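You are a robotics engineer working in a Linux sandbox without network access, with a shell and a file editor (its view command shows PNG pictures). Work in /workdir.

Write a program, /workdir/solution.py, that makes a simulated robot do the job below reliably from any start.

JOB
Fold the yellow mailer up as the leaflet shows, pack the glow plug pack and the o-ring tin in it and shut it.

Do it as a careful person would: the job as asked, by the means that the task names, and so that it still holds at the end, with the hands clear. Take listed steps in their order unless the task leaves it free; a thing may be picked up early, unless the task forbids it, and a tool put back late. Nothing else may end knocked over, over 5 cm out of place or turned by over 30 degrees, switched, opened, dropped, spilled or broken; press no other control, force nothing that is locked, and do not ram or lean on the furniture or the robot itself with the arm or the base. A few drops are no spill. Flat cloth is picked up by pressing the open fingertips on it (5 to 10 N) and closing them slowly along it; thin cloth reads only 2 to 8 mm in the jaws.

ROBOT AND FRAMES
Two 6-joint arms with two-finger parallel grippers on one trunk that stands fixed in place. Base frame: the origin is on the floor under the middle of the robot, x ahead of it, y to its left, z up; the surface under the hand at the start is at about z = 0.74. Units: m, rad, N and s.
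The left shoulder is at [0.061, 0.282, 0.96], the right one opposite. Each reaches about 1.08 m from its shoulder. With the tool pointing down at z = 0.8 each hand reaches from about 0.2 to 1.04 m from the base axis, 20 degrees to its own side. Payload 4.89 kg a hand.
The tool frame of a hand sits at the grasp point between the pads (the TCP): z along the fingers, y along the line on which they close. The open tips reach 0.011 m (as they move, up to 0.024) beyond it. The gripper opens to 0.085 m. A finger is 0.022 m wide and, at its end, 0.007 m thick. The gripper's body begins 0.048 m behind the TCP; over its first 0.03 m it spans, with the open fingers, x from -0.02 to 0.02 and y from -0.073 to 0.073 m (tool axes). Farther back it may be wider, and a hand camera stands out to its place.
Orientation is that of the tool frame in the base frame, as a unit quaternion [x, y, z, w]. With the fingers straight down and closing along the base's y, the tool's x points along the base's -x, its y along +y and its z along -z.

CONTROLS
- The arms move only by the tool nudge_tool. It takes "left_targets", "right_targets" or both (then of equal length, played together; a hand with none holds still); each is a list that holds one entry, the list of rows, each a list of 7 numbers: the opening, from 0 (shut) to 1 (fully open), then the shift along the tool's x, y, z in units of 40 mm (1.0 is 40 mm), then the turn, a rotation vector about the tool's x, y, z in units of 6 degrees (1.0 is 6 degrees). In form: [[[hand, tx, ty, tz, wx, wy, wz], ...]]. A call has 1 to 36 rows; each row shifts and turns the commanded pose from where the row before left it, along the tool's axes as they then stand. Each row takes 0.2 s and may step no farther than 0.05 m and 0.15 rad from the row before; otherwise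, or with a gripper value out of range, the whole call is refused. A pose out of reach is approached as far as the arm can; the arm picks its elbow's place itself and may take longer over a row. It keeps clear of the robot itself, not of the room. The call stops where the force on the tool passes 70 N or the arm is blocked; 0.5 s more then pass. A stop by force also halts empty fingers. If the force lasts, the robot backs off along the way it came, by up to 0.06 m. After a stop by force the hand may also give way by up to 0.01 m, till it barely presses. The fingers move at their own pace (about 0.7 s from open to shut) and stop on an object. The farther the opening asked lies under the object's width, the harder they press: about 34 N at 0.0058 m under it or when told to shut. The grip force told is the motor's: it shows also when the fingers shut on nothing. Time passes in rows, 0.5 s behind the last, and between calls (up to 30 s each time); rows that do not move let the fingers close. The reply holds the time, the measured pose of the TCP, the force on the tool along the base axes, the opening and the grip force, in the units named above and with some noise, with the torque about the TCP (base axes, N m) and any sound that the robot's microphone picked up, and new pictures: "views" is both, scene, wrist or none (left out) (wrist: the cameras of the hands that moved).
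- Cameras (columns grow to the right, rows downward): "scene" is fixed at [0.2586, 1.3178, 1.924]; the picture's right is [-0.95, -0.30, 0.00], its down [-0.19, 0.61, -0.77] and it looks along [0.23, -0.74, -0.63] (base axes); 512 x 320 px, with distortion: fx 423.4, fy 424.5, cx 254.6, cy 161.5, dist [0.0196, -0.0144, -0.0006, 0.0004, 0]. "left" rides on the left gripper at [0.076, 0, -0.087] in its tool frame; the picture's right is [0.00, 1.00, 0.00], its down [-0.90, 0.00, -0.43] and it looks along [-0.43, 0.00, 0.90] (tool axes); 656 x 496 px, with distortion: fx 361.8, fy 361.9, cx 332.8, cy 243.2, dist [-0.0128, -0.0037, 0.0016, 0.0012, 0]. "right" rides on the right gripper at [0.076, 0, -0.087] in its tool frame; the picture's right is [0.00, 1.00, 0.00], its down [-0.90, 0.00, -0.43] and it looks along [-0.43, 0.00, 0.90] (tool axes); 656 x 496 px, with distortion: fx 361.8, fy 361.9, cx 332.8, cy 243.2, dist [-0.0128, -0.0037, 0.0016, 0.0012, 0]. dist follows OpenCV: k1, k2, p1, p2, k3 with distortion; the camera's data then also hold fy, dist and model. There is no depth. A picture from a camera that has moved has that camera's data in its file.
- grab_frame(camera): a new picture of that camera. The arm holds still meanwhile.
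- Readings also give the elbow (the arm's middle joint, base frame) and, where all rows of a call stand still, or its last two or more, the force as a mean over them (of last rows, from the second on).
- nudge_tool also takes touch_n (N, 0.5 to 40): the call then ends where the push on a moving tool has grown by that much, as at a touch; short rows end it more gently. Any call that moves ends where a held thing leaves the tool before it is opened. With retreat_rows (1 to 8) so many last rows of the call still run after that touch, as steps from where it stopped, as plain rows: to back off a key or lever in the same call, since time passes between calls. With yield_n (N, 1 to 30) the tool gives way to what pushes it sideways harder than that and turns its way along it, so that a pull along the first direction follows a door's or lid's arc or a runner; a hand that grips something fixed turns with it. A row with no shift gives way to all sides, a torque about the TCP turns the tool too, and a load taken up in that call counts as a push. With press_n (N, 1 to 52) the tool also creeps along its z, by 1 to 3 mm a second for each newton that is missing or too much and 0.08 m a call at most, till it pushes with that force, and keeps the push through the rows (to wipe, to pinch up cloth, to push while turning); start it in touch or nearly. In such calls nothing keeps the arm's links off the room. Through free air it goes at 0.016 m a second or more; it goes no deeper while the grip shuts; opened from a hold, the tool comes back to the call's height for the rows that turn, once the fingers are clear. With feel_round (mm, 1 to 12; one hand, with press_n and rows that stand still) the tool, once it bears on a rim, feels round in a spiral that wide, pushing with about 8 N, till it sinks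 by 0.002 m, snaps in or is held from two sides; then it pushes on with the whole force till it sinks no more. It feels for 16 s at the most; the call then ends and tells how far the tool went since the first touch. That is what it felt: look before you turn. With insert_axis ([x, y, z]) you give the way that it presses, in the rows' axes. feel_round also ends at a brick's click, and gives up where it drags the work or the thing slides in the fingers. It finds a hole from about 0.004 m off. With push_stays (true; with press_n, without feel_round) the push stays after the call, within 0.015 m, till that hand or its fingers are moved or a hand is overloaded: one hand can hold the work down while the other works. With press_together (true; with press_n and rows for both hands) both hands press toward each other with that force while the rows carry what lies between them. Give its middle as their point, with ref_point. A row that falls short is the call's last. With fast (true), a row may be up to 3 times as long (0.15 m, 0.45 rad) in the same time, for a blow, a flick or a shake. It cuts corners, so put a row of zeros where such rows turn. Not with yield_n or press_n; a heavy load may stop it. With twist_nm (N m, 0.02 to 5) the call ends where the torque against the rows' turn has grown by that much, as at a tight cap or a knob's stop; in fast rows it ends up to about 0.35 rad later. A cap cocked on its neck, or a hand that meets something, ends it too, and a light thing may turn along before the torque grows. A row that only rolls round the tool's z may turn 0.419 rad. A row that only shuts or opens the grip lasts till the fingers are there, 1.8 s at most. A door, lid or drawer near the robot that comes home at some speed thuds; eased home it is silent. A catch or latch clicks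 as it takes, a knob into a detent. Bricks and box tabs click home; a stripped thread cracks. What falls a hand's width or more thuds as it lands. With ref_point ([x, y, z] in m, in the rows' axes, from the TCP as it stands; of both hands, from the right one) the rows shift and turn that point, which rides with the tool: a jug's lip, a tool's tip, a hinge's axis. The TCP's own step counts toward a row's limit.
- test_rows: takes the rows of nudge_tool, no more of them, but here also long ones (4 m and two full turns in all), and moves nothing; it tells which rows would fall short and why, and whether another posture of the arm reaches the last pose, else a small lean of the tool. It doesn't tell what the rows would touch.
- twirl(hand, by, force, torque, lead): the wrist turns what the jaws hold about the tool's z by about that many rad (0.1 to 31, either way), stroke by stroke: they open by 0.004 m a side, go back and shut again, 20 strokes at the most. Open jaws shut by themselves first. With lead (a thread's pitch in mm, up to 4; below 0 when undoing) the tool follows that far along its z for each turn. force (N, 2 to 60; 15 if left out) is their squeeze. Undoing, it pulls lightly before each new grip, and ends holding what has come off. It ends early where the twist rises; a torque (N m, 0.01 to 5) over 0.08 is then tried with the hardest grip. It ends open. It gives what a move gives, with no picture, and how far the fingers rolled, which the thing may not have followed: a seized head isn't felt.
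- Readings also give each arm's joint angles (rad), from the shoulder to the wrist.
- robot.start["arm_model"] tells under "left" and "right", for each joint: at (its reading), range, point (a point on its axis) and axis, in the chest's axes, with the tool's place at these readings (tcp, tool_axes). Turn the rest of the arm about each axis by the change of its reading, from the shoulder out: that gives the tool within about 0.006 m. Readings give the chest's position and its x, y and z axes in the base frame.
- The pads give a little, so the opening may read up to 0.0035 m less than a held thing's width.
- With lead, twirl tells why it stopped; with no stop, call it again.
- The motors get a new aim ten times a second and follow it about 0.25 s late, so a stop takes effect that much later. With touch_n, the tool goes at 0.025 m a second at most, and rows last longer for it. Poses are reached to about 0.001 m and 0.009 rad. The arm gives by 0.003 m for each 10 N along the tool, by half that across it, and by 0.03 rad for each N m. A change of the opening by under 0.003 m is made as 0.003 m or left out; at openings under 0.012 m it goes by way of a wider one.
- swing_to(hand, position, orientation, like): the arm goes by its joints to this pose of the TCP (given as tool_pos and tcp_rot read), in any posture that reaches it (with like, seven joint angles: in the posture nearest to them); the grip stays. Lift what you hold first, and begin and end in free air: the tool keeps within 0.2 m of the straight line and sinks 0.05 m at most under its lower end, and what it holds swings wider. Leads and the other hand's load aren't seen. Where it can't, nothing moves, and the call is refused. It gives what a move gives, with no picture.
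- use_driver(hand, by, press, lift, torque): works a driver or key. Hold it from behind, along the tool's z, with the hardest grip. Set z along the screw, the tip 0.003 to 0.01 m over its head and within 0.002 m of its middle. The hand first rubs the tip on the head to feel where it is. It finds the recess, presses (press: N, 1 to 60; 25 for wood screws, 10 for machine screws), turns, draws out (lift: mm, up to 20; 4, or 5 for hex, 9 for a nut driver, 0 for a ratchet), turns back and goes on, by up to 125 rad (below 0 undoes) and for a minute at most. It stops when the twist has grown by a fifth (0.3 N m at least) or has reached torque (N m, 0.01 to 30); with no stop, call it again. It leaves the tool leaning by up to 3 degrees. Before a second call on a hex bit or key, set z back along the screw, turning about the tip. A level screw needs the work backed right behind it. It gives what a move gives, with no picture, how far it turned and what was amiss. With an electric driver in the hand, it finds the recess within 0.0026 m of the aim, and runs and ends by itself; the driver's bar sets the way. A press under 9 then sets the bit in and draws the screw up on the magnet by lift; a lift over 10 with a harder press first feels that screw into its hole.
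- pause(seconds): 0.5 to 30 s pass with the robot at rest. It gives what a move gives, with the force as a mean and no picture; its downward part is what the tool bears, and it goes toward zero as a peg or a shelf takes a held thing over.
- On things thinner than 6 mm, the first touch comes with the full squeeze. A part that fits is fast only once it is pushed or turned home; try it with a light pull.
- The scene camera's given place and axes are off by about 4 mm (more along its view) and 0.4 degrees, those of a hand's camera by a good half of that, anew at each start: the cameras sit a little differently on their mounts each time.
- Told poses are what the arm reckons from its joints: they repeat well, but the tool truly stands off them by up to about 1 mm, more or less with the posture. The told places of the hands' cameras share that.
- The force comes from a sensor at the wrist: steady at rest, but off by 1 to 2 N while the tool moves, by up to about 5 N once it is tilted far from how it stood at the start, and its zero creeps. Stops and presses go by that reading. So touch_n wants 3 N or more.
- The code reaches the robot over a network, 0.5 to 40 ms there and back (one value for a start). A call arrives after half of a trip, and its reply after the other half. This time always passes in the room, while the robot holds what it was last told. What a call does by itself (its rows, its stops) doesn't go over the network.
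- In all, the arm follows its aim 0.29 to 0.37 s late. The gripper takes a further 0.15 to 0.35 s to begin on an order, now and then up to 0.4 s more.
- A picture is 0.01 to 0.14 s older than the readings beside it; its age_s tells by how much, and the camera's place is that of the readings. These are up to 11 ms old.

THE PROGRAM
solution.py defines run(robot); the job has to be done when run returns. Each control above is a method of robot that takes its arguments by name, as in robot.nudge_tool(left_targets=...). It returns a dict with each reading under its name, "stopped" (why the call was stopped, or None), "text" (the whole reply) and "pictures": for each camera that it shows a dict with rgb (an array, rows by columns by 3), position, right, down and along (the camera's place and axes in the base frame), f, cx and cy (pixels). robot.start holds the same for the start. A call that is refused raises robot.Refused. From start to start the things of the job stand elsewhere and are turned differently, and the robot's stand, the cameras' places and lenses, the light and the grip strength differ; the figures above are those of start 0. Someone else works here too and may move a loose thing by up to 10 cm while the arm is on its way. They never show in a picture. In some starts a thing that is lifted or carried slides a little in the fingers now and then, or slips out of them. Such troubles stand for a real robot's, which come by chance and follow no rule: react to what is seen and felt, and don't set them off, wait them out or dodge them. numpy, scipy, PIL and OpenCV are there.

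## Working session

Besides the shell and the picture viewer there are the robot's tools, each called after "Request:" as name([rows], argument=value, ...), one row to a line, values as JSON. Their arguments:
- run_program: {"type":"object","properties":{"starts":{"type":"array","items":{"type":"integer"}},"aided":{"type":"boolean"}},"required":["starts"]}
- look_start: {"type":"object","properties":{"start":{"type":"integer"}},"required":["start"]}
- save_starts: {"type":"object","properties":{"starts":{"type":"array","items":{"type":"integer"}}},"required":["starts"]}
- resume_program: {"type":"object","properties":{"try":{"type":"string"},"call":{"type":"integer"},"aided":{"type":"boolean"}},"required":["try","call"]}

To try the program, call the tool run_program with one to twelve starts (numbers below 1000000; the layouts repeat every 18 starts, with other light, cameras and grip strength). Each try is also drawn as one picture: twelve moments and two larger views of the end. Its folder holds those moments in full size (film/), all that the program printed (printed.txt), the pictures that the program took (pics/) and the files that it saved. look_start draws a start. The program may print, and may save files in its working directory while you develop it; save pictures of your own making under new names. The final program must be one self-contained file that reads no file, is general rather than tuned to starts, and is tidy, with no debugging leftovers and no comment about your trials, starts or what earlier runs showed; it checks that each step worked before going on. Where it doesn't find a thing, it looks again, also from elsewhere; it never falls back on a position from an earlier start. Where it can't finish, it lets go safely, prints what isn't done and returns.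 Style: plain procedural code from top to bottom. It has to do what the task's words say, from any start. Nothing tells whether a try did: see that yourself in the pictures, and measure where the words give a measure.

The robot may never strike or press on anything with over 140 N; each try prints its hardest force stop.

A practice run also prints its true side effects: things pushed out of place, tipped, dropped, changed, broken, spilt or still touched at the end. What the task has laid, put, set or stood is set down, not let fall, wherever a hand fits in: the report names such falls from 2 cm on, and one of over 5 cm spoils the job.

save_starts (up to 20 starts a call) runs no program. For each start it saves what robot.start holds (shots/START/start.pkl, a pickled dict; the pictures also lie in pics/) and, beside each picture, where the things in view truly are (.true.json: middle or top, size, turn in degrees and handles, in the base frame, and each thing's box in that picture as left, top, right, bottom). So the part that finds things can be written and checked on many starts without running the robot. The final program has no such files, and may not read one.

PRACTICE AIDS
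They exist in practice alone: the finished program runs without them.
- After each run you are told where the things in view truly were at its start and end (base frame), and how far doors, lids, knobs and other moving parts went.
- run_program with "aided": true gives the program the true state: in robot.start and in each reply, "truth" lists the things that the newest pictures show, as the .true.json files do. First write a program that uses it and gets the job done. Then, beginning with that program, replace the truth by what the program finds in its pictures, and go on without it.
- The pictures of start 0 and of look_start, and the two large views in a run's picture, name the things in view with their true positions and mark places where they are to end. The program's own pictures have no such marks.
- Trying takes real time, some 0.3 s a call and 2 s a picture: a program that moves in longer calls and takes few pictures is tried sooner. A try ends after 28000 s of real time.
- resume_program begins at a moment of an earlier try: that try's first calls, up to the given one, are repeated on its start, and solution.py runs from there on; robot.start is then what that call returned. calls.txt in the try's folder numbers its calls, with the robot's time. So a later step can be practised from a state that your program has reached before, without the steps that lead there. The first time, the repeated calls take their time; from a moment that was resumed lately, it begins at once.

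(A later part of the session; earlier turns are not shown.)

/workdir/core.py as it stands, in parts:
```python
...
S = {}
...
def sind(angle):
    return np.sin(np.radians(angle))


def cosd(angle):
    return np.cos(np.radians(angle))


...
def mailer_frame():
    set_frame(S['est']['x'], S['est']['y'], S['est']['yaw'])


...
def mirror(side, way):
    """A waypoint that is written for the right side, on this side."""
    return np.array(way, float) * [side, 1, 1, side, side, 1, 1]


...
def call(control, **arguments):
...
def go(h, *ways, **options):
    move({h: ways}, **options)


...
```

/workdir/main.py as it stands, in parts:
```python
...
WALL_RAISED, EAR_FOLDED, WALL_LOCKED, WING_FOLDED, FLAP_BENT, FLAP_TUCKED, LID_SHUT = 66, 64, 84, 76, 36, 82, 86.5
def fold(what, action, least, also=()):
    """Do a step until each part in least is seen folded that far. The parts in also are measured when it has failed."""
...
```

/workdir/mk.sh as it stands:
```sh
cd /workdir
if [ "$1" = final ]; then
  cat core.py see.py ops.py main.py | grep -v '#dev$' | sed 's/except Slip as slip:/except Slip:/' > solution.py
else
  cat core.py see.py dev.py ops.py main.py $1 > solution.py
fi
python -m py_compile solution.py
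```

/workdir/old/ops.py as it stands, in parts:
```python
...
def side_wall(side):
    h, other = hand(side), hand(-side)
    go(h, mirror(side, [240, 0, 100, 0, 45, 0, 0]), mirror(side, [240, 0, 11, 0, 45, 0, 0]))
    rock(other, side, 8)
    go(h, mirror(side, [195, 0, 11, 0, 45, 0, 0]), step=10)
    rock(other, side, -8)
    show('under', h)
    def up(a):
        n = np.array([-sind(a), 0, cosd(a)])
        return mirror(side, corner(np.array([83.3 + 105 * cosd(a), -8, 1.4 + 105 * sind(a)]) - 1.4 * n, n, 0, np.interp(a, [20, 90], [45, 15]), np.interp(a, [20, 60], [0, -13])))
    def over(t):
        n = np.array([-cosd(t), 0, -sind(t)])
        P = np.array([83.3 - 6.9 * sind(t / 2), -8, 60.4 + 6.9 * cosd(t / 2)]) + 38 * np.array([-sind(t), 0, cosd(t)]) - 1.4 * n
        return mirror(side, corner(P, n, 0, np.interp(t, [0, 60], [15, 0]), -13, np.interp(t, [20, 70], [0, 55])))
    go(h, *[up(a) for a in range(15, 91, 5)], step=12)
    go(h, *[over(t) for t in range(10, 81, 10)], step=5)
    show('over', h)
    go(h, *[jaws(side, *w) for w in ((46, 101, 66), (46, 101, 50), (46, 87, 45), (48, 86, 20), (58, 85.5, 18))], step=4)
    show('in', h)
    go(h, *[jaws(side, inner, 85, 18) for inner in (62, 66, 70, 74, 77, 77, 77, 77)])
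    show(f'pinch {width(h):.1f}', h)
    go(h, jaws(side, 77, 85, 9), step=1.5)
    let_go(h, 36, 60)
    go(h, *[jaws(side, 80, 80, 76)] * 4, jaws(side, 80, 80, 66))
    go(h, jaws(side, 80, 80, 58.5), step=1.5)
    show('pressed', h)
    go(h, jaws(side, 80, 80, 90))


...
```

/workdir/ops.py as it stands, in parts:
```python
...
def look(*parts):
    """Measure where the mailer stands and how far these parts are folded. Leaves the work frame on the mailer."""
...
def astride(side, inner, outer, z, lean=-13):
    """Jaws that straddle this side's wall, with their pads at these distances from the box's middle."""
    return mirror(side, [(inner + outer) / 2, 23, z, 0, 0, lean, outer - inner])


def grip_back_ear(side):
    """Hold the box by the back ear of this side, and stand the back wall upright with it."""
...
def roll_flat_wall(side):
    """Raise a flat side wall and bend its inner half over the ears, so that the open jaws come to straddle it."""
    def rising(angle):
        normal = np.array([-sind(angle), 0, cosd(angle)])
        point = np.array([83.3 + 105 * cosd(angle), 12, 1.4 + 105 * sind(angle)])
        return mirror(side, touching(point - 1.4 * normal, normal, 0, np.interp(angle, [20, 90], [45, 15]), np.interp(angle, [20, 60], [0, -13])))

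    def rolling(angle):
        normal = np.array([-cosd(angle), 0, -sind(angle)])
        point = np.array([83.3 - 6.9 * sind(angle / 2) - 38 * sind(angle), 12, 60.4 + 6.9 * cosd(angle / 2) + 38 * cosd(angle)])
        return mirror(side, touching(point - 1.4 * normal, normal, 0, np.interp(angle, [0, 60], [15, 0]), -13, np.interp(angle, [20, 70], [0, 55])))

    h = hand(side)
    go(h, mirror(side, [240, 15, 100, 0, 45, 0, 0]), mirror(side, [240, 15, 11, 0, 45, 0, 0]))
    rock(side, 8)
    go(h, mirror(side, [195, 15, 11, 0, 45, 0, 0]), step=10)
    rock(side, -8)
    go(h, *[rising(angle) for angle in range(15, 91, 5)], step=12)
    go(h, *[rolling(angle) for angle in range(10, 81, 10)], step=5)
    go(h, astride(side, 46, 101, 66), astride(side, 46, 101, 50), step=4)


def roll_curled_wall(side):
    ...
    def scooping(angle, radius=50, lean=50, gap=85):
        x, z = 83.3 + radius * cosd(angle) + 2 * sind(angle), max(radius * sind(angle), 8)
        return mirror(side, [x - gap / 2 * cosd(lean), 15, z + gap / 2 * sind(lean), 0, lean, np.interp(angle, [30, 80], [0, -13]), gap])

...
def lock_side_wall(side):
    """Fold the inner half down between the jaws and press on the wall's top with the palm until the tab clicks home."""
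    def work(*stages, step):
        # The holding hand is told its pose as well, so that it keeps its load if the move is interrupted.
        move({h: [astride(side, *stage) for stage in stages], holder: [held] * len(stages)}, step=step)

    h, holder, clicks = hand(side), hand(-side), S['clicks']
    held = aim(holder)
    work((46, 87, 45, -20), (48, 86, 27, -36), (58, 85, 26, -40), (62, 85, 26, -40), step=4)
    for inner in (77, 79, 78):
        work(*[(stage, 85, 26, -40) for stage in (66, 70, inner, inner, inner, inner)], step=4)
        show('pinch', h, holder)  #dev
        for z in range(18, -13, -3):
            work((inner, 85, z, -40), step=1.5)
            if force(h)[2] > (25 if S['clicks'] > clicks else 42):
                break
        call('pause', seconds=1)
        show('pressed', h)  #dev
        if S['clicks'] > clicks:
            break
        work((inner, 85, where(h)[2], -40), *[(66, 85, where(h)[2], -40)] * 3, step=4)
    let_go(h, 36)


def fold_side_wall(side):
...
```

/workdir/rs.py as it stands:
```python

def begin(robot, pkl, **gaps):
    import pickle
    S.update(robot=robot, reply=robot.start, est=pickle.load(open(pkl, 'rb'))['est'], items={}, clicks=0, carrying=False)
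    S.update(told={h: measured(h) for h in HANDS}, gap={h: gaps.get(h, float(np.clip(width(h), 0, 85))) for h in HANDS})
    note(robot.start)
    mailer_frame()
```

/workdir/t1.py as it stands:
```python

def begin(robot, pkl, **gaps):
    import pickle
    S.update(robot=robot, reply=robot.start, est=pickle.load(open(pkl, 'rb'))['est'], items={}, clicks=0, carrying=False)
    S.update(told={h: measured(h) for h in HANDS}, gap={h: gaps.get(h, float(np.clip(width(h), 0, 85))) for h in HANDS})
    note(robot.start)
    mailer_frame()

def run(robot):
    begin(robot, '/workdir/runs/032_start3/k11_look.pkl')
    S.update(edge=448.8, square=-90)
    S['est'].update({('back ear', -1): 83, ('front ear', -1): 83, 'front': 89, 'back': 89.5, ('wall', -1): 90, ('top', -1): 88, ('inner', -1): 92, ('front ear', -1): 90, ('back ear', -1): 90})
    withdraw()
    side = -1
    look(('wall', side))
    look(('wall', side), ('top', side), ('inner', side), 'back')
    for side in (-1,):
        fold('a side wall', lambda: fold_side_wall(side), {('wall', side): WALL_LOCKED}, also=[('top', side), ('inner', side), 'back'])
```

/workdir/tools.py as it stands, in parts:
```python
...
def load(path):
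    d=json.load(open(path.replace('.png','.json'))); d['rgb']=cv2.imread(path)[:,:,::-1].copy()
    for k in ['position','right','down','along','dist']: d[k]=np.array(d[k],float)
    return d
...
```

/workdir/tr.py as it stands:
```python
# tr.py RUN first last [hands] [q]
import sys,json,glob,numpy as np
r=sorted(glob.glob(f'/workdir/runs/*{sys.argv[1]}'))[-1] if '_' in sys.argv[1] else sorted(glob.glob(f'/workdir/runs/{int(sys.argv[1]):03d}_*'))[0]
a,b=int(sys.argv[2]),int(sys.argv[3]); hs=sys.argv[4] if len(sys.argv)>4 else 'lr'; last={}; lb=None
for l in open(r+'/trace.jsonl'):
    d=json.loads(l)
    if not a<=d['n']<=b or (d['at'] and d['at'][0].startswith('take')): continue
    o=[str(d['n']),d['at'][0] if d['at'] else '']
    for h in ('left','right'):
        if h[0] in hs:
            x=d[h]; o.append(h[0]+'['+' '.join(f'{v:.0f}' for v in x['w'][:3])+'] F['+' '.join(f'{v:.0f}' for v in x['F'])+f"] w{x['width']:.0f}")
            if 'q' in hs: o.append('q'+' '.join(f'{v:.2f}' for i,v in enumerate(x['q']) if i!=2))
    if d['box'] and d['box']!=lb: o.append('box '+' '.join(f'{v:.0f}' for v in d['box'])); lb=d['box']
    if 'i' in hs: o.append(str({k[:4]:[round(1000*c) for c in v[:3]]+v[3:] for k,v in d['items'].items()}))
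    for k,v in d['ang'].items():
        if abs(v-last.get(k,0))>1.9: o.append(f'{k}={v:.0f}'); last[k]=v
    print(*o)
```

```bash
cd /workdir && ls runs/041_start21/film; python - <<'E'
import json
for r,a,b in (('041_start21',178,198),('039_start3',32,40)):
  for l in open(f'runs/{r}/trace.jsonl'):
    d=json.loads(l)
    if a<=d['n']<=b: print(d['n'],d['at'][:1],round(d['t'],1),[round(v,1) for v in d['left']['w']],[round(v,1) for v in d['left']['F']],d['box'],[round(v,2) for v in d['left']['q']])
E
```

```text
00_0s.png
01_30s.png
02_47s.png
03_72s.png
04_92s.png
05_121s.png
06_144s.png
07_188s.png
08_226s.png
09_294s.png
10_346s.png
11_423s.png
178 ['stand:216'] 361.8 [-81.4, -36.3, 81.3, 0.3, 0.5, -40.0, 36.0] [3.7, 1.3, 1.8] [522.0, 3.0, -89.0, 0] [0.65, 0.47, 0.0, 2.33, 3.35, 2.01, 0.59]
179 ['shift:210'] 363.0 [-81.3, -36.3, 81.3, 0.3, 0.5, -40.0, 36.0] [3.2, 1.1, 1.9] [522.0, 3.0, -89.0, 0] [0.65, 0.47, 0.0, 2.33, 3.35, 2.01, 0.59]
180 ['both:206'] 365.1 [-190.5, -69.4, 250.3, -0.2, -38.5, -12.9, 36.0] [3.7, 1.6, -1.7] [522.0, 3.0, -89.0, 0] [-0.2, -0.38, 0.0, 2.43, 2.21, 0.88, -0.07]
183 ['pinch:236'] 368.5 [-80.4, 23.5, 78.5, -0.0, -0.4, -12.9, 0.0] [0.8, 1.4, 1.0] [522.0, 1.0, -89.0, 0] [0.42, 0.4, 0.0, 2.01, 2.62, 1.66, 0.43]
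184 ['pinch:237'] 371.0 [-80.1, 23.9, 44.5, -0.0, -0.4, -13.4, 36.0] [-0.2, 0.8, 3.0] [522.0, 1.0, -89.0, 0] [0.42, 0.48, 0.0, 2.04, 2.73, 1.66, 0.43]
185 ['shift:210'] 371.8 [-79.9, 24.0, 44.7, -0.0, -0.3, -13.2, 36.0] [0.3, 0.9, 4.2] [522.0, 0.0, -89.0, 0] [0.42, 0.48, 0.0, 2.03, 2.72, 1.66, 0.43]
186 ['stand:216'] 373.7 [-79.9, 23.7, 46.4, -0.0, -0.3, -13.1, 47.9] [0.4, 0.6, 4.0] [522.0, 0.0, -89.0, 0] [0.42, 0.48, 0.0, 2.03, 2.71, 1.67, 0.43]
187 ['shift:210'] 375.8 [-79.5, 2.8, 132.8, -0.0, 0.1, -12.9, 47.9] [0.0, 1.3, 0.2] [522.0, 0.0, -89.0, 0] [0.44, 0.28, 0.0, 2.01, 2.49, 1.67, 0.45]
188 ['shift:210'] 377.2 [-80.9, 3.4, 259.9, -0.1, -0.0, -12.9, 47.9] [1.3, -0.4, 1.6] [522.0, 0.0, -89.0, 0] [0.44, 0.11, 0.0, 1.84, 2.15, 1.67, 0.45]
189 ['both:206'] 379.1 [-192.7, -70.3, 251.3, -0.1, -38.3, -13.3, 47.9] [3.9, 2.5, -1.7] [522.0, 0.0, -89.0, 0] [-0.21, -0.33, 0.0, 2.39, 2.17, 0.87, -0.15]
192 ['both:206'] 380.4 [-191.1, -69.6, 249.3, 0.1, -38.4, -12.8, 0.0] [2.2, 1.9, -1.1] [522.0, 0.0, -89.0, 0] [-0.21, -0.31, 0.0, 2.37, 2.15, 0.87, -0.17]
195 ['pinch:236'] 383.7 [-79.8, 23.5, 78.8, -0.0, -0.4, -13.2, 0.0] [0.3, 0.1, 0.5] [523.0, -1.0, -90.0, 0] [0.42, 0.41, 0.0, 2.01, 2.63, 1.66, 0.41]
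196 ['pinch:237'] 386.2 [-79.6, 24.0, 44.4, -0.0, -0.6, -13.6, 36.0] [1.6, 0.2, 3.4] [523.0, -2.0, -90.0, 0] [0.42, 0.48, 0.0, 2.03, 2.73, 1.66, 0.41]
197 ['shift:210'] 387.0 [-79.5, 24.3, 44.5, -0.0, -0.4, -13.4, 36.0] [0.2, 0.8, 3.9] [523.0, -2.0, -90.0, 0] [0.42, 0.48, 0.0, 2.02, 2.72, 1.66, 0.41]
198 ['stand:216'] 388.9 [-79.6, 23.7, 46.3, -0.2, -0.5, -13.2, 47.9] [1.3, 0.8, 3.6] [523.0, -2.0, -90.0, 0] [0.42, 0.48, 0.0, 2.02, 2.72, 1.66, 0.41]
32 ['shift:210'] 352.1 [-81.2, -36.2, 81.7, 0.1, 0.1, -40.2, 36.0] [-2.5, 2.4, -1.8] [516.0, 2.0, -91.0, 0] [0.63, 0.47, 0.0, 2.35, 3.41, 1.97, 0.53]
33 ['both:206'] 354.2 [-190.2, -69.7, 251.0, 0.2, -38.0, -13.1, 36.0] [-0.8, -2.0, -0.1] [516.0, 2.0, -91.0, 0] [-0.2, -0.36, 0.0, 2.4, 2.16, 0.88, -0.13]
36 ['pinch:236'] 356.7 [-79.6, 23.3, 78.9, 0.2, -0.1, -12.7, 0.0] [-1.6, 0.0, 0.1] [518.0, 0.0, -93.0, 0] [0.42, 0.41, 0.0, 2.01, 2.62, 1.65, 0.38]
37 ['pinch:237'] 359.7 [-80.1, 23.3, 21.6, 0.2, -0.2, -12.7, 36.0] [-0.1, 0.9, 0.5] [518.0, 0.0, -93.0, 0] [0.42, 0.53, 0.0, 2.04, 2.77, 1.65, 0.38]
38 ['pinch:238'] 361.3 [-80.3, 23.0, 22.5, 0.2, -0.2, -12.7, 36.0] [-0.7, 0.7, 0.3] [519.0, 2.0, -92.0, 0] [0.42, 0.52, 0.0, 2.04, 2.77, 1.65, 0.38]
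39 ['stand:216'] 362.6 [-80.3, 23.2, 21.7, 0.2, -0.2, -12.7, 0.0] [-0.8, 1.1, 0.2] [519.0, 2.0, -92.0, 0] [0.42, 0.52, 0.0, 2.04, 2.77, 1.65, 0.38]
40 ['shift:210'] 363.4 [-80.3, 23.5, 21.6, 0.2, -0.1, -12.9, 0.0] [-1.7, -0.9, 6.6] [519.0, 2.0, -92.0, 0] [0.42, 0.52, 0.0, 2.04, 2.77, 1.65, 0.38]
```

View /workdir/runs/041_start21/film.png

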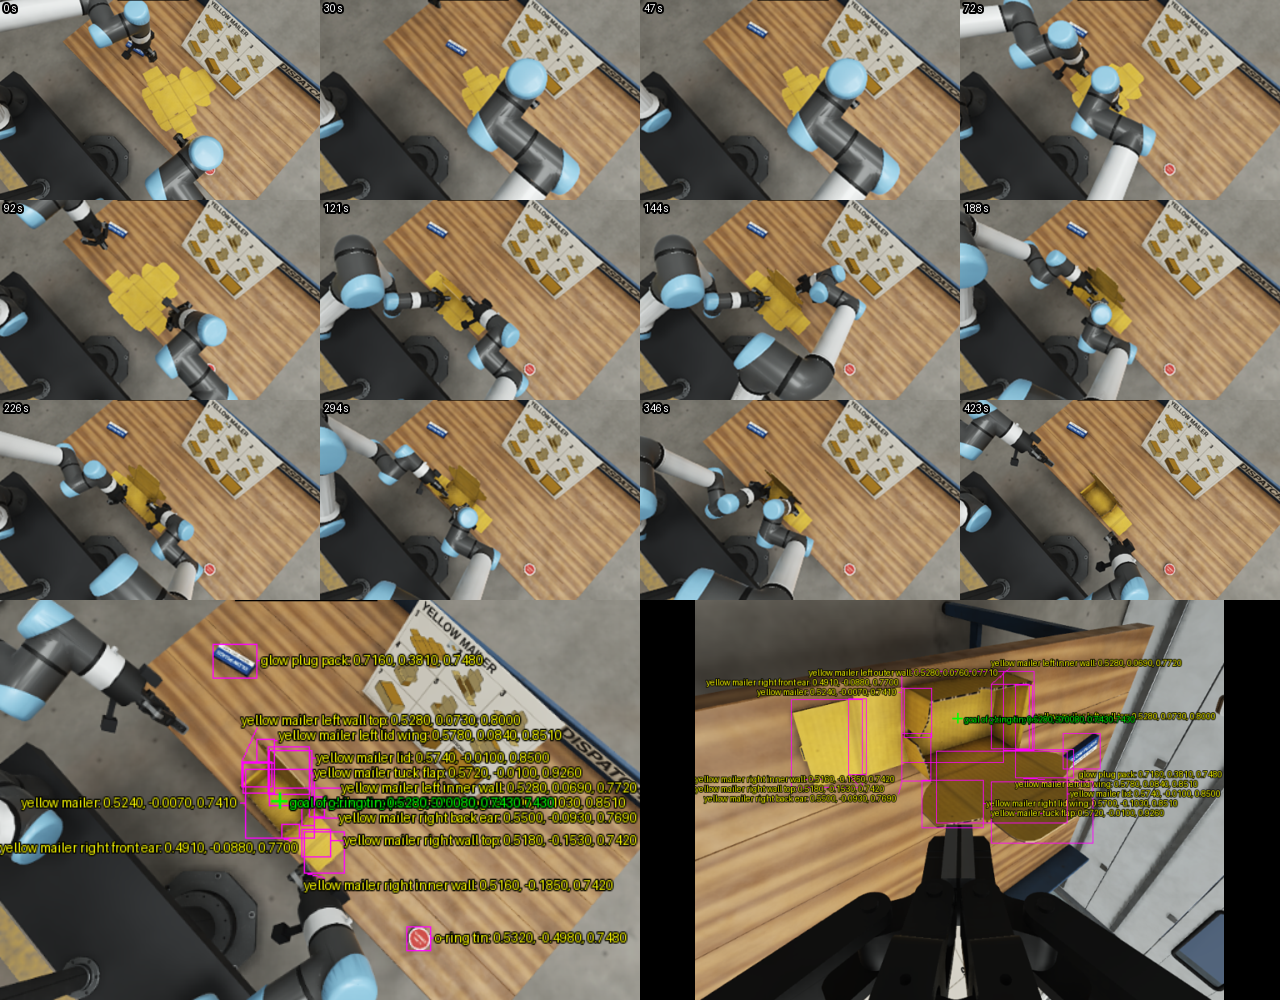

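```bash
cd /workdir && ls runs/041_start21/*.pkl | tail -12; cat rs.py > t1.py && cat >> t1.py <<'E'

def run(robot):
    begin(robot, '/workdir/runs/041_start21/k13_look.pkl', left=36, right=0)
    S['est'].update(x=522, y=3, yaw=-89); mailer_frame()
    go('right', [200, 30, 170, 90, 60, 0, 85])
    p = call('grab_frame', camera='right')['pictures']['right']['rgb']
    cv2.imwrite('side.png', p[..., ::-1])
    go('right', [200, 30, 170, 0, 60, 0, 85])
    go('right', [200, 30, 170, -90, 60, 0, 85])
    p2 = call('grab_frame', camera='right')['pictures']['right']['rgb']
    cv2.imwrite('side.png', np.hstack([p, p2])[..., ::-1])
E
sh mk.sh t1.py
```

```text
runs/041_start21/k09_look.pkl
runs/041_start21/k10_look.pkl
runs/041_start21/k11_look.pkl
runs/041_start21/k12_look.pkl
runs/041_start21/k13_look.pkl
runs/041_start21/k14_look.pkl
runs/041_start21/k15_look.pkl
runs/041_start21/k16_look.pkl
runs/041_start21/k17_look.pkl
runs/041_start21/k18_look.pkl
runs/041_start21/k19_look.pkl
runs/041_start21/k20_look.pkl
```

Request:
resume_program(try="041_start21", call=184, aided=true)

```text
start 21: the program ran to its end; ended at 381 s after 5 calls; force stops 0; side effects: spares mailer lid is still touched; picture: runs/042_start21/film.png
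truly, at the start (base frame, m): yellow mailer middle [0.633, -0.12, 0.741], turned -104.0 degrees; glow plug pack middle [0.718, 0.223, 0.748], turned 102.0 degrees; yellow mailer inside top [0.637, -0.121, 0.743], turned -104.0 degrees; o-ring tin middle [0.532, -0.498, 0.748], turned -88.0 degrees; yellow mailer left inner wall middle [0.677, 0.053, 0.741], turned to -0.0 degrees (shut 90.0, open 0.0); yellow mailer left wall top middle [0.669, 0.022, 0.741], turned to -0.0 degrees (shut 90.0, open 0.0); yellow mailer left outer wall middle [0.661, -0.01, 0.741], turned to -0.0 degrees (shut 90.0, open 0.0); yellow mailer left front ear middle [0.581, -0.001, 0.741], turned to -0.0 degrees (shut 90.0, open 0.0); yellow mailer left back ear middle [0.736, -0.04, 0.741], turned to 0.0 degrees (shut 90.0, open 0.0); yellow mailer front wall middle [0.555, -0.1, 0.741], turned to 0.0 degrees (shut 90.0, open 0.0); yellow mailer left lid wing middle [0.812, -0.069, 0.741], turned to 0.0 degrees (shut 90.0, open 0.0); yellow mailer back wall middle [0.712, -0.14, 0.741], turned to -0.0 degrees (shut 90.0, open 0.0); yellow mailer right inner wall middle [0.589, -0.292, 0.741], turned to -0.0 degrees (shut 90.0, open 0.0); yellow mailer right wall top middle [0.597, -0.261, 0.741], turned to -0.0 degrees (shut 90.0, open 0.0); yellow mailer right front ear middle [0.531, -0.199, 0.741], turned to -0.0 degrees (shut 90.0, open 0.0); yellow mailer right outer wall middle [0.605, -0.229, 0.741], turned to -0.0 degrees (shut 90.0, open 0.0)
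truly, at the end (base frame, m): yellow mailer middle [0.522, 0.0, 0.742], turned -89.0 degrees; glow plug pack middle [0.716, 0.381, 0.748], turned 103.0 degrees; yellow mailer inside top [0.526, 0.0, 0.743], turned -89.0 degrees; o-ring tin middle [0.532, -0.498, 0.748], turned -88.0 degrees; yellow mailer left wall top middle [0.522, 0.08, 0.8], turned to 92.6 degrees (shut 90.0, open 0.0); yellow mailer left back ear middle [0.55, 0.08, 0.769], turned to 89.4 degrees (shut 90.0, open 0.0); yellow mailer left outer wall middle [0.522, 0.084, 0.771], turned to 89.5 degrees (shut 90.0, open 0.0); yellow mailer left inner wall middle [0.522, 0.077, 0.772], turned to 86.7 degrees (shut 90.0, open 0.0); yellow mailer left lid wing middle [0.571, 0.094, 0.851], turned to 0.0 degrees (shut 90.0, open 0.0); yellow mailer left front ear middle [0.492, 0.08, 0.77], turned to 89.4 degrees (shut 90.0, open 0.0); yellow mailer back wall middle [0.574, 0.001, 0.771], turned to 90.5 degrees (shut 90.0, open 0.0); yellow mailer lid middle [0.572, 0.001, 0.85], turned to 1.0 degrees (shut 90.0, open 0.0); yellow mailer front wall middle [0.47, 0.0, 0.771], turned to 88.5 degrees (shut 90.0, open 0.0); yellow mailer right lid wing middle [0.573, -0.093, 0.851], turned to 0.0 degrees (shut 90.0, open 0.0); yellow mailer tuck flap middle [0.57, 0.001, 0.926], turned to 1.1 degrees (shut 90.0, open 0.0); yellow mailer right back ear middle [0.552, -0.084, 0.769], turned to 79.1 degrees (shut 90.0, open 0.0)
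truly, parts that move: yellow mailer left inner wall turns from 90 (shut) to 0 (open) degrees: -0 at the start, -0 to 107.3 on the way, 86.7 at the end; yellow mailer left wall top turns from 90 (shut) to 0 (open) degrees: -0 at the start, -0 to 93.8 on the way, 92.6 at the end; yellow mailer left outer wall turns from 90 (shut) to 0 (open) degrees: -0 at the start, -0 to 90.4 on the way, 89.5 at the end; yellow mailer left front ear turns from 90 (shut) to 0 (open) degrees: -0 at the start, -9.7 to 145.2 on the way, 89.4 at the end; yellow mailer left back ear turns from 90 (shut) to 0 (open) degrees: 0 at the start, -2.3 to 139.7 on the way, 89.4 at the end; yellow mailer front wall turns from 90 (shut) to 0 (open) degrees: 0 at the start, -2.7 to 139.5 on the way, 88.5 at the end; yellow mailer left lid wing turns from 90 (shut) to 0 (open) degrees: 0 at the start, 0 to 0 on the way, 0 at the end; yellow mailer back wall turns from 90 (shut) to 0 (open) degrees: -0 at the start, -0.1 to 135.6 on the way, 90.5 at the end
```

View /workdir/runs/042_start21/side.png

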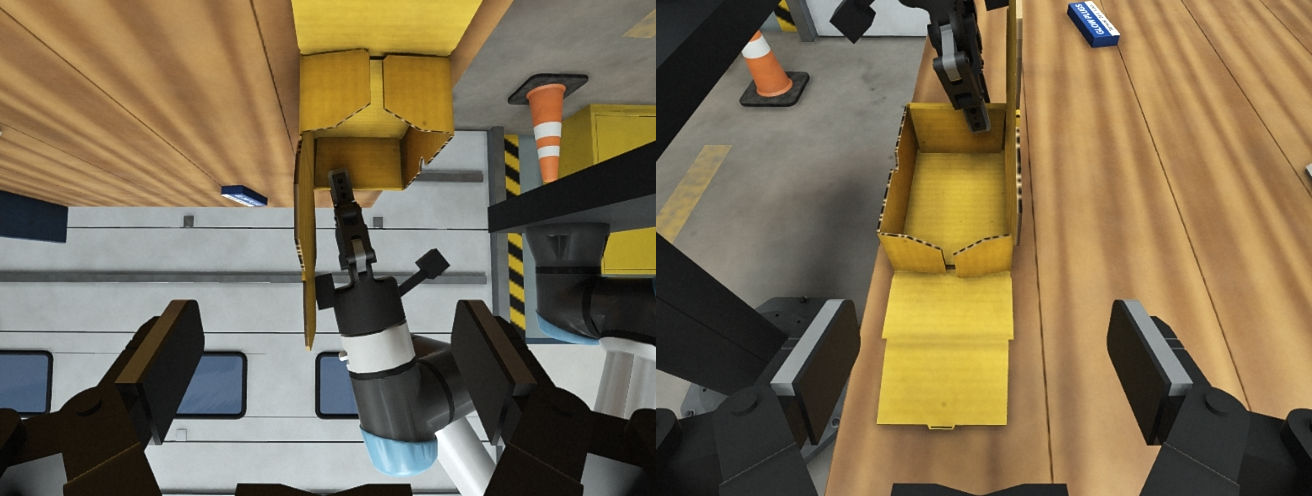

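```bash
cd /workdir && python - <<'E'
s=open('ops.py').read()
s=s.replace('''    """Jaws that straddle this side's wall, with their pads at these distances from the box's middle."""
    return mirror(side, [(inner + outer) / 2, 23, z, 0, 0, lean, outer - inner])''','''    """Jaws that straddle this side's wall, with their pads at these distances from the box's middle.

    The hand leans forward so that its body clears the upright lid and its palm stays over the middle of the wall.
    """
    return mirror(side, [(inner + outer) / 2, np.interp(lean, [-40, -13], [23, 3]), z, 0, 0, lean, outer - inner])''')
s=s.replace("[83.3 + 105 * cosd(angle), 12, ","[83.3 + 105 * cosd(angle), -8, ")
s=s.replace("38 * sind(angle), 12, 60.4","38 * sind(angle), -8, 60.4")
s=s.replace("[240, 15, 100, 0, 45, 0, 0]), mirror(side, [240, 15, 11,","[240, 0, 100, 0, 45, 0, 0]), mirror(side, [240, 0, 11,")
s=s.replace("[195, 15, 11, 0, 45, 0, 0]","[195, 0, 11, 0, 45, 0, 0]")
s=s.replace("[x - gap / 2 * cosd(lean), 15, z","[x - gap / 2 * cosd(lean), 0, z")
open('ops.py','w').write(s)
E
sed -n '/^def astride/,/^def fold_side_wall/p' ops.py | grep -n -E "\-8|, 0, z|240|195"; cat rs.py > t1.py && cat >> t1.py <<'E'

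def run(robot):
    begin(robot, '/workdir/runs/041_start21/k12_look.pkl', left=0, right=0)
    S.update(edge=448.8, square=-90)
    look(('back ear', -1), ('front ear', -1))
    for side in (-1, 1):
        fold('a side wall', lambda: fold_side_wall(side), {('wall', side): WALL_LOCKED}, also=[('top', side), ('inner', side)])
E
python - <<'E'
import pickle
for k in ('k11','k12','k13'):
    print(k,pickle.load(open(f'/workdir/runs/041_start21/{k}_look.pkl','rb'))['call'])
E
sh mk.sh t1.py
```

```text
41:        point = np.array([83.3 + 105 * cosd(angle), -8, 1.4 + 105 * sind(angle)])
46:        point = np.array([83.3 - 6.9 * sind(angle / 2) - 38 * sind(angle), -8, 60.4 + 6.9 * cosd(angle / 2) + 38 * cosd(angle)])
50:    go(h, mirror(side, [240, 0, 100, 0, 45, 0, 0]), mirror(side, [240, 0, 11, 0, 45, 0, 0]))
52:    go(h, mirror(side, [195, 0, 11, 0, 45, 0, 0]), step=10)
53:    rock(side, -8)
63:        return mirror(side, [x - gap / 2 * cosd(lean), 0, z + gap / 2 * sind(lean), 0, lean, np.interp(angle, [30, 80], [0, -13]), gap])
k11 151
k12 182
k13 191
```

```bash
cd /workdir && sed -i 's/k12_look/k11_look/' t1.py && sh mk.sh t1.py
```

```text
(no output)
```

Request:
resume_program(try="041_start21", call=151, aided=true)

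```text
start 21: the program ran to its end; ended at 422 s after 67 calls; force stops 0; side effects: none; picture: runs/043_start21/film.png
truly, at the start (base frame, m): yellow mailer middle [0.633, -0.12, 0.741], turned -104.0 degrees; glow plug pack middle [0.718, 0.223, 0.748], turned 102.0 degrees; yellow mailer inside top [0.637, -0.121, 0.743], turned -104.0 degrees; o-ring tin middle [0.532, -0.498, 0.748], turned -88.0 degrees; yellow mailer left inner wall middle [0.677, 0.053, 0.741], turned to -0.0 degrees (shut 90.0, open 0.0); yellow mailer left wall top middle [0.669, 0.022, 0.741], turned to -0.0 degrees (shut 90.0, open 0.0); yellow mailer left outer wall middle [0.661, -0.01, 0.741], turned to -0.0 degrees (shut 90.0, open 0.0); yellow mailer left front ear middle [0.581, -0.001, 0.741], turned to -0.0 degrees (shut 90.0, open 0.0); yellow mailer left back ear middle [0.736, -0.04, 0.741], turned to 0.0 degrees (shut 90.0, open 0.0); yellow mailer front wall middle [0.555, -0.1, 0.741], turned to 0.0 degrees (shut 90.0, open 0.0); yellow mailer left lid wing middle [0.812, -0.069, 0.741], turned to 0.0 degrees (shut 90.0, open 0.0); yellow mailer back wall middle [0.712, -0.14, 0.741], turned to -0.0 degrees (shut 90.0, open 0.0); yellow mailer right inner wall middle [0.589, -0.292, 0.741], turned to -0.0 degrees (shut 90.0, open 0.0); yellow mailer right wall top middle [0.597, -0.261, 0.741], turned to -0.0 degrees (shut 90.0, open 0.0); yellow mailer right front ear middle [0.531, -0.199, 0.741], turned to -0.0 degrees (shut 90.0, open 0.0); yellow mailer right outer wall middle [0.605, -0.229, 0.741], turned to -0.0 degrees (shut 90.0, open 0.0)
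truly, at the end (base frame, m): yellow mailer middle [0.557, 0.003, 0.741], turned -87.0 degrees; glow plug pack middle [0.716, 0.381, 0.748], turned 103.0 degrees; yellow mailer inside top [0.561, 0.003, 0.743], turned -87.0 degrees; o-ring tin middle [0.532, -0.498, 0.748], turned -88.0 degrees; yellow mailer left lid wing middle [0.605, 0.098, 0.851], turned to 0.0 degrees (shut 90.0, open 0.0); yellow mailer right lid wing middle [0.614, -0.088, 0.851], turned to 0.0 degrees (shut 90.0, open 0.0); yellow mailer left wall top middle [0.553, 0.083, 0.801], turned to 84.5 degrees (shut 90.0, open 0.0); yellow mailer tuck flap middle [0.609, 0.005, 0.926], turned to 1.1 degrees (shut 90.0, open 0.0); yellow mailer right wall top middle [0.561, -0.078, 0.8], turned to 93.7 degrees (shut 90.0, open 0.0); yellow mailer right front ear middle [0.532, -0.079, 0.77], turned to 89.4 degrees (shut 90.0, open 0.0); yellow mailer left outer wall middle [0.553, 0.086, 0.771], turned to 89.5 degrees (shut 90.0, open 0.0); yellow mailer right outer wall middle [0.561, -0.081, 0.771], turned to 89.5 degrees (shut 90.0, open 0.0); yellow mailer left inner wall middle [0.554, 0.079, 0.772], turned to 94.8 degrees (shut 90.0, open 0.0); yellow mailer right inner wall middle [0.561, -0.074, 0.771], turned to 85.6 degrees (shut 90.0, open 0.0); yellow mailer lid middle [0.61, 0.005, 0.85], turned to 0.6 degrees (shut 90.0, open 0.0); yellow mailer front wall middle [0.505, 0.0, 0.771], turned to 89.2 degrees (shut 90.0, open 0.0)
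truly, parts that move: yellow mailer left inner wall turns from 90 (shut) to 0 (open) degrees: -0 at the start, -0 to 109 on the way, 94.8 at the end; yellow mailer left wall top turns from 90 (shut) to 0 (open) degrees: -0 at the start, -0 to 90.8 on the way, 84.5 at the end; yellow mailer left outer wall turns from 90 (shut) to 0 (open) degrees: -0 at the start, -0 to 90.3 on the way, 89.5 at the end; yellow mailer left front ear turns from 90 (shut) to 0 (open) degrees: -0 at the start, -9.7 to 145.2 on the way, 89.4 at the end; yellow mailer left back ear turns from 90 (shut) to 0 (open) degrees: 0 at the start, -2.3 to 139.7 on the way, 89.4 at the end; yellow mailer front wall turns from 90 (shut) to 0 (open) degrees: 0 at the start, -2.7 to 139.5 on the way, 89.2 at the end; yellow mailer left lid wing turns from 90 (shut) to 0 (open) degrees: 0 at the start, 0 to 0 on the way, 0 at the end; yellow mailer back wall turns from 90 (shut) to 0 (open) degrees: -0 at the start, -0.1 to 135.6 on the way, 89.2 at the end
```

```bash
cd /workdir && cat $(ls -d runs/* | tail -1)/log.txt; python tr.py 43 5 70 | cut -c1-170
```

```text
[4] look 0.87 518 0 -86 lbe=82/81 lfe=86/85 [ 0.1  0.1 -0.1 -1.2]
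[19] pinch l:[-80  23  27] F[8.4 2.  3.6] w9.6 r:[80 30 19] F[ 0.8 -0.8 10.9] w3.0 lt=71 li=109 rfe=84
[22] heard click
[26] pressed l:[-80  23  14] F[ 2.7 -2.3 27.2] w9.6 lt=86 li=94 rfe=84
[35] look 0.82 521 1 -88 lwa=90/90 [ 1.   0.4 -0.6 -1.2]
[50] pinch r:[80 23 26] F[-1.6 -2.4 -2.2] w9.6 l:[-80   4  22] F[2.4 1.2 6.5] w9.6 lt=86 li=95 rt=75 ri=105
[51] heard click
[58] pressed r:[80 22 11] F[-1.6  1.3 27.2] w9.6 lt=86 li=95 rt=95 ri=86
[68] look 0.85 558 3 -87 rwa=90/90 [ 1.4 -0.1 -0.1 -1.2]
5 pinch:236 l[-192 -71 250] F[3 2 -2] w0 r[83 32 98] F[0 0 0] w34 box 518 0 -86 0 front=83 back=74 lbe=81 rfe=84 rbe=79
6 pinch:237 l[-192 -71 250] F[4 1 -2] w0 r[83 34 24] F[0 0 0] w34 lfe=85
7 pinch:238 l[-192 -71 250] F[4 2 -1] w0 r[81 35 26] F[0 -0 1] w3 box 519 0 -87 0 rbe=90
8 stand:216 l[-192 -71 250] F[4 1 -1] w0 r[81 35 25] F[0 -0 1] w3
9 grip_back_ear:1102 l[-192 -71 250] F[4 2 -1] w0 r[81 29 19] F[0 -1 2] w3 box 520 0 -88 0 back=90
10 shift:210 l[-192 -71 250] F[4 1 -1] w0 r[81 29 19] F[2 -4 12] w3 box 520 1 -88 0
11 roll_flat_wall:1134 l[-240 -0 11] F[4 2 -2] w0 r[81 29 19] F[2 -3 12] w3 box 520 1 -87 0
12 rock:1118 l[-240 -0 11] F[4 2 -2] w0 r[83 29 19] F[2 -3 11] w3 box 520 0 -88 7 rwa=7
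13 roll_flat_wall:1136 l[-195 -1 11] F[3 2 -2] w0 r[83 29 19] F[2 -3 11] w3 box 521 0 -88 7
14 rock:1118 l[-195 -1 11] F[3 1 -3] w0 r[80 29 19] F[2 -3 11] w3 box 521 1 -88 0 lwa=11 lt=6 li=5 rwa=1
15 roll_flat_wall:1138 l[-95 -0 100] F[1 1 1] w0 r[80 30 19] F[1 -1 11] w3 box 519 0 -86 0 lfe=88 lbe=89 lwa=83
16 roll_flat_wall:1139 l[-75 4 73] F[1 1 3] w56 r[80 30 19] F[1 -1 11] w3 box 518 -2 -85 0 lwa=90 lt=60 li=12 rbe=91
17 roll_flat_wall:1140 l[-74 2 51] F[1 1 4] w56 r[80 30 19] F[1 -1 11] w3 lt=88 li=25
18 work:1159 l[-74 20 30] F[4 0 2] w23 r[80 30 19] F[1 -1 11] w3 box 521 1 -87 0 lt=91 li=72 rbe=89
19 work:1159 l[-80 22 27] F[8 2 4] w10 r[80 30 19] F[1 -1 11] w3 box 520 0 -87 0 lt=71 li=109
20 work:1159 l[-80 23 27] F[7 1 20] w10 r[80 30 19] F[0 -0 10] w3
21 work:1159 l[-80 23 27] F[6 0 26] w10 r[80 30 19] F[0 -0 10] w3
22 work:1159 l[-80 22 16] F[4 -1 10] w10 r[80 30 19] F[0 -1 10] w3 box 520 1 -87 0 lt=82 li=98
23 work:1159 l[-80 22 15] F[4 -2 16] w10 r[80 30 19] F[0 -1 9] w3
24 work:1159 l[-80 22 15] F[3 -2 22] w10 r[80 30 19] F[0 -1 9] w3
25 work:1159 l[-80 23 15] F[3 -2 28] w10 r[80 30 19] F[0 -1 9] w3
26 lock_side_wall:1171 l[-80 23 14] F[3 -2 27] w10 r[80 30 19] F[0 -1 9] w3 lt=86 li=94
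27 shift:210 l[-80 23 15] F[6 -1 2] w10 r[80 30 19] F[1 -1 10] w3
28 stand:216 l[-81 22 16] F[3 1 3] w36 r[80 30 19] F[0 -2 10] w3 box 521 1 -87 0
29 shift:210 l[-81 -36 85] F[3 1 3] w36 r[80 30 19] F[1 -1 9] w3
30 shift:210 l[-81 -35 84] F[3 1 2] w36 r[81 29 19] F[-0 0 -0] w3 box 520 1 -87 0 front=88
31 stand:216 l[-81 -35 84] F[3 1 2] w36 r[81 29 20] F[1 -0 -1] w36 rbe=79
32 shift:210 l[-81 -35 84] F[3 0 2] w36 r[80 1 105] F[0 -0 -2] w36
33 both:206 l[-191 -70 251] F[4 2 -2] w0 r[190 -70 251] F[1 -3 -2] w0
36 pinch:236 l[-79 4 79] F[1 1 1] w36 r[193 -68 251] F[2 -2 -2] w0
37 pinch:237 l[-80 4 22] F[1 -0 1] w36 r[192 -68 251] F[1 -2 -2] w0
38 pinch:238 l[-80 4 23] F[2 0 1] w10 r[192 -68 251] F[1 -2 -2] w0 box 520 2 -87 0
39 stand:216 l[-80 4 23] F[2 0 1] w10 r[192 -68 251] F[2 -2 -2] w0
40 shift:210 l[-80 4 22] F[1 0 5] w10 r[192 -68 251] F[1 -2 -2] w0
41 roll_flat_wall:1134 l[-80 4 22] F[1 -2 8] w10 r[239 -0 11] F[1 -3 -1] w0 box 520 1 -87 0
42 rock:1118 l[-82 4 22] F[1 -0 7] w10 r[239 -0 12] F[1 -3 -1] w0 box 520 2 -87 8
43 roll_flat_wall:1136 l[-82 4 22] F[1 0 7] w10 r[195 -1 11] F[4 -3 -1] w0
44 rock:1118 l[-80 4 22] F[-0 -0 9] w10 r[195 -1 11] F[2 -3 -2] w0 box 520 1 -87 1 rwa=10 rt=6 ri=5
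45 roll_flat_wall:1138 l[-80 4 22] F[-0 -1 7] w10 r[95 0 100] F[1 -1 -2] w0 rwa=84
46 roll_flat_wall:1139 l[-80 4 22] F[0 -0 8] w10 r[75 3 73] F[0 0 1] w55 box 520 1 -87 0 rfe=90 rbe=90 rwa=90 rt=61 ri=12
47 roll_flat_wall:1140 l[-80 4 22] F[1 -0 6] w10 r[73 3 51] F[1 -0 2] w55 rt=99
48 work:1159 l[-80 4 22] F[3 0 2] w10 r[74 19 30] F[-1 -0 -3] w23 box 521 1 -87 0 rt=87 ri=75
49 work:1159 l[-80 4 22] F[2 -1 8] w10 r[74 23 26] F[1 -1 -2] w23
50 work:1159 l[-80 4 22] F[2 1 6] w10 r[80 22 26] F[-2 -2 -2] w10 rt=75 ri=105
51 work:1159 l[-80 4 22] F[2 1 6] w10 r[80 23 20] F[-4 -0 2] w10 rt=80 ri=100
52 work:1159 l[-80 4 22] F[2 2 6] w10 r[80 23 17] F[-3 0 3] w10
53 work:1159 l[-80 4 22] F[3 0 7] w10 r[80 23 15] F[-3 1 4] w10
54 work:1159 l[-80 4 22] F[2 2 8] w10 r[80 23 13] F[-3 1 8] w10 rt=84 ri=96
55 work:1159 l[-79 4 22] F[3 1 6] w10 r[81 22 13] F[-3 1 14] w10 rt=89 ri=91
56 work:1159 l[-79 4 22] F[3 2 6] w10 r[80 22 12] F[-2 1 20] w10 rt=93 ri=88
57 work:1159 l[-79 4 22] F[4 3 6] w10 r[80 22 12] F[-1 1 27] w10 rt=95 ri=86
58 lock_side_wall:1171 l[-79 4 21] F[3 2 5] w10 r[80 22 11] F[-2 1 27] w10 box 520 1 -87 0
59 shift:210 l[-79 4 21] F[3 0 7] w10 r[80 22 12] F[-2 0 1] w10
60 stand:216 l[-80 4 21] F[1 -0 5] w10 r[80 20 13] F[1 0 -2] w36
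61 shift:210 l[-80 4 21] F[0 -1 6] w10 r[81 -36 82] F[1 -1 -3] w36 box 520 2 -87 0
62 shift:210 l[-79 41 21] F[2 -1 4] w10 r[82 -36 82] F[1 -0 -3] w36 box 557 2 -87 0
63 shift:210 l[-79 42 21] F[2 0 2] w10 r[82 -36 82] F[1 -0 -3] w36
64 stand:216 l[-79 41 22] F[2 -0 1] w36 r[81 -36 82] F[1 -1 -3] w36 box 557 3 -87 0
65 shift:210 l[-79 20 110] F[1 -0 0] w36 r[81 -36 82] F[0 -0 -3] w36
66 both:206 l[-191 -70 251] F[4 2 -2] w0 r[190 -70 251] F[1 -3 -1] w0
```

```bash
cd /workdir && sed -i "s/if force(h)\[2\] > (25 if S\['clicks'\] > clicks else 42):/if force(h)[2] > (34 if S['clicks'] > clicks else 44):/; s/for z in range(18, -13, -3):/for z in range(18, -16, -3):/" ops.py && grep -n "34 if\|range(18" ops.py && sh mk.sh
```

```text
517:        for z in range(18, -16, -3):
519:            if force(h)[2] > (34 if S['clicks'] > clicks else 44):
```

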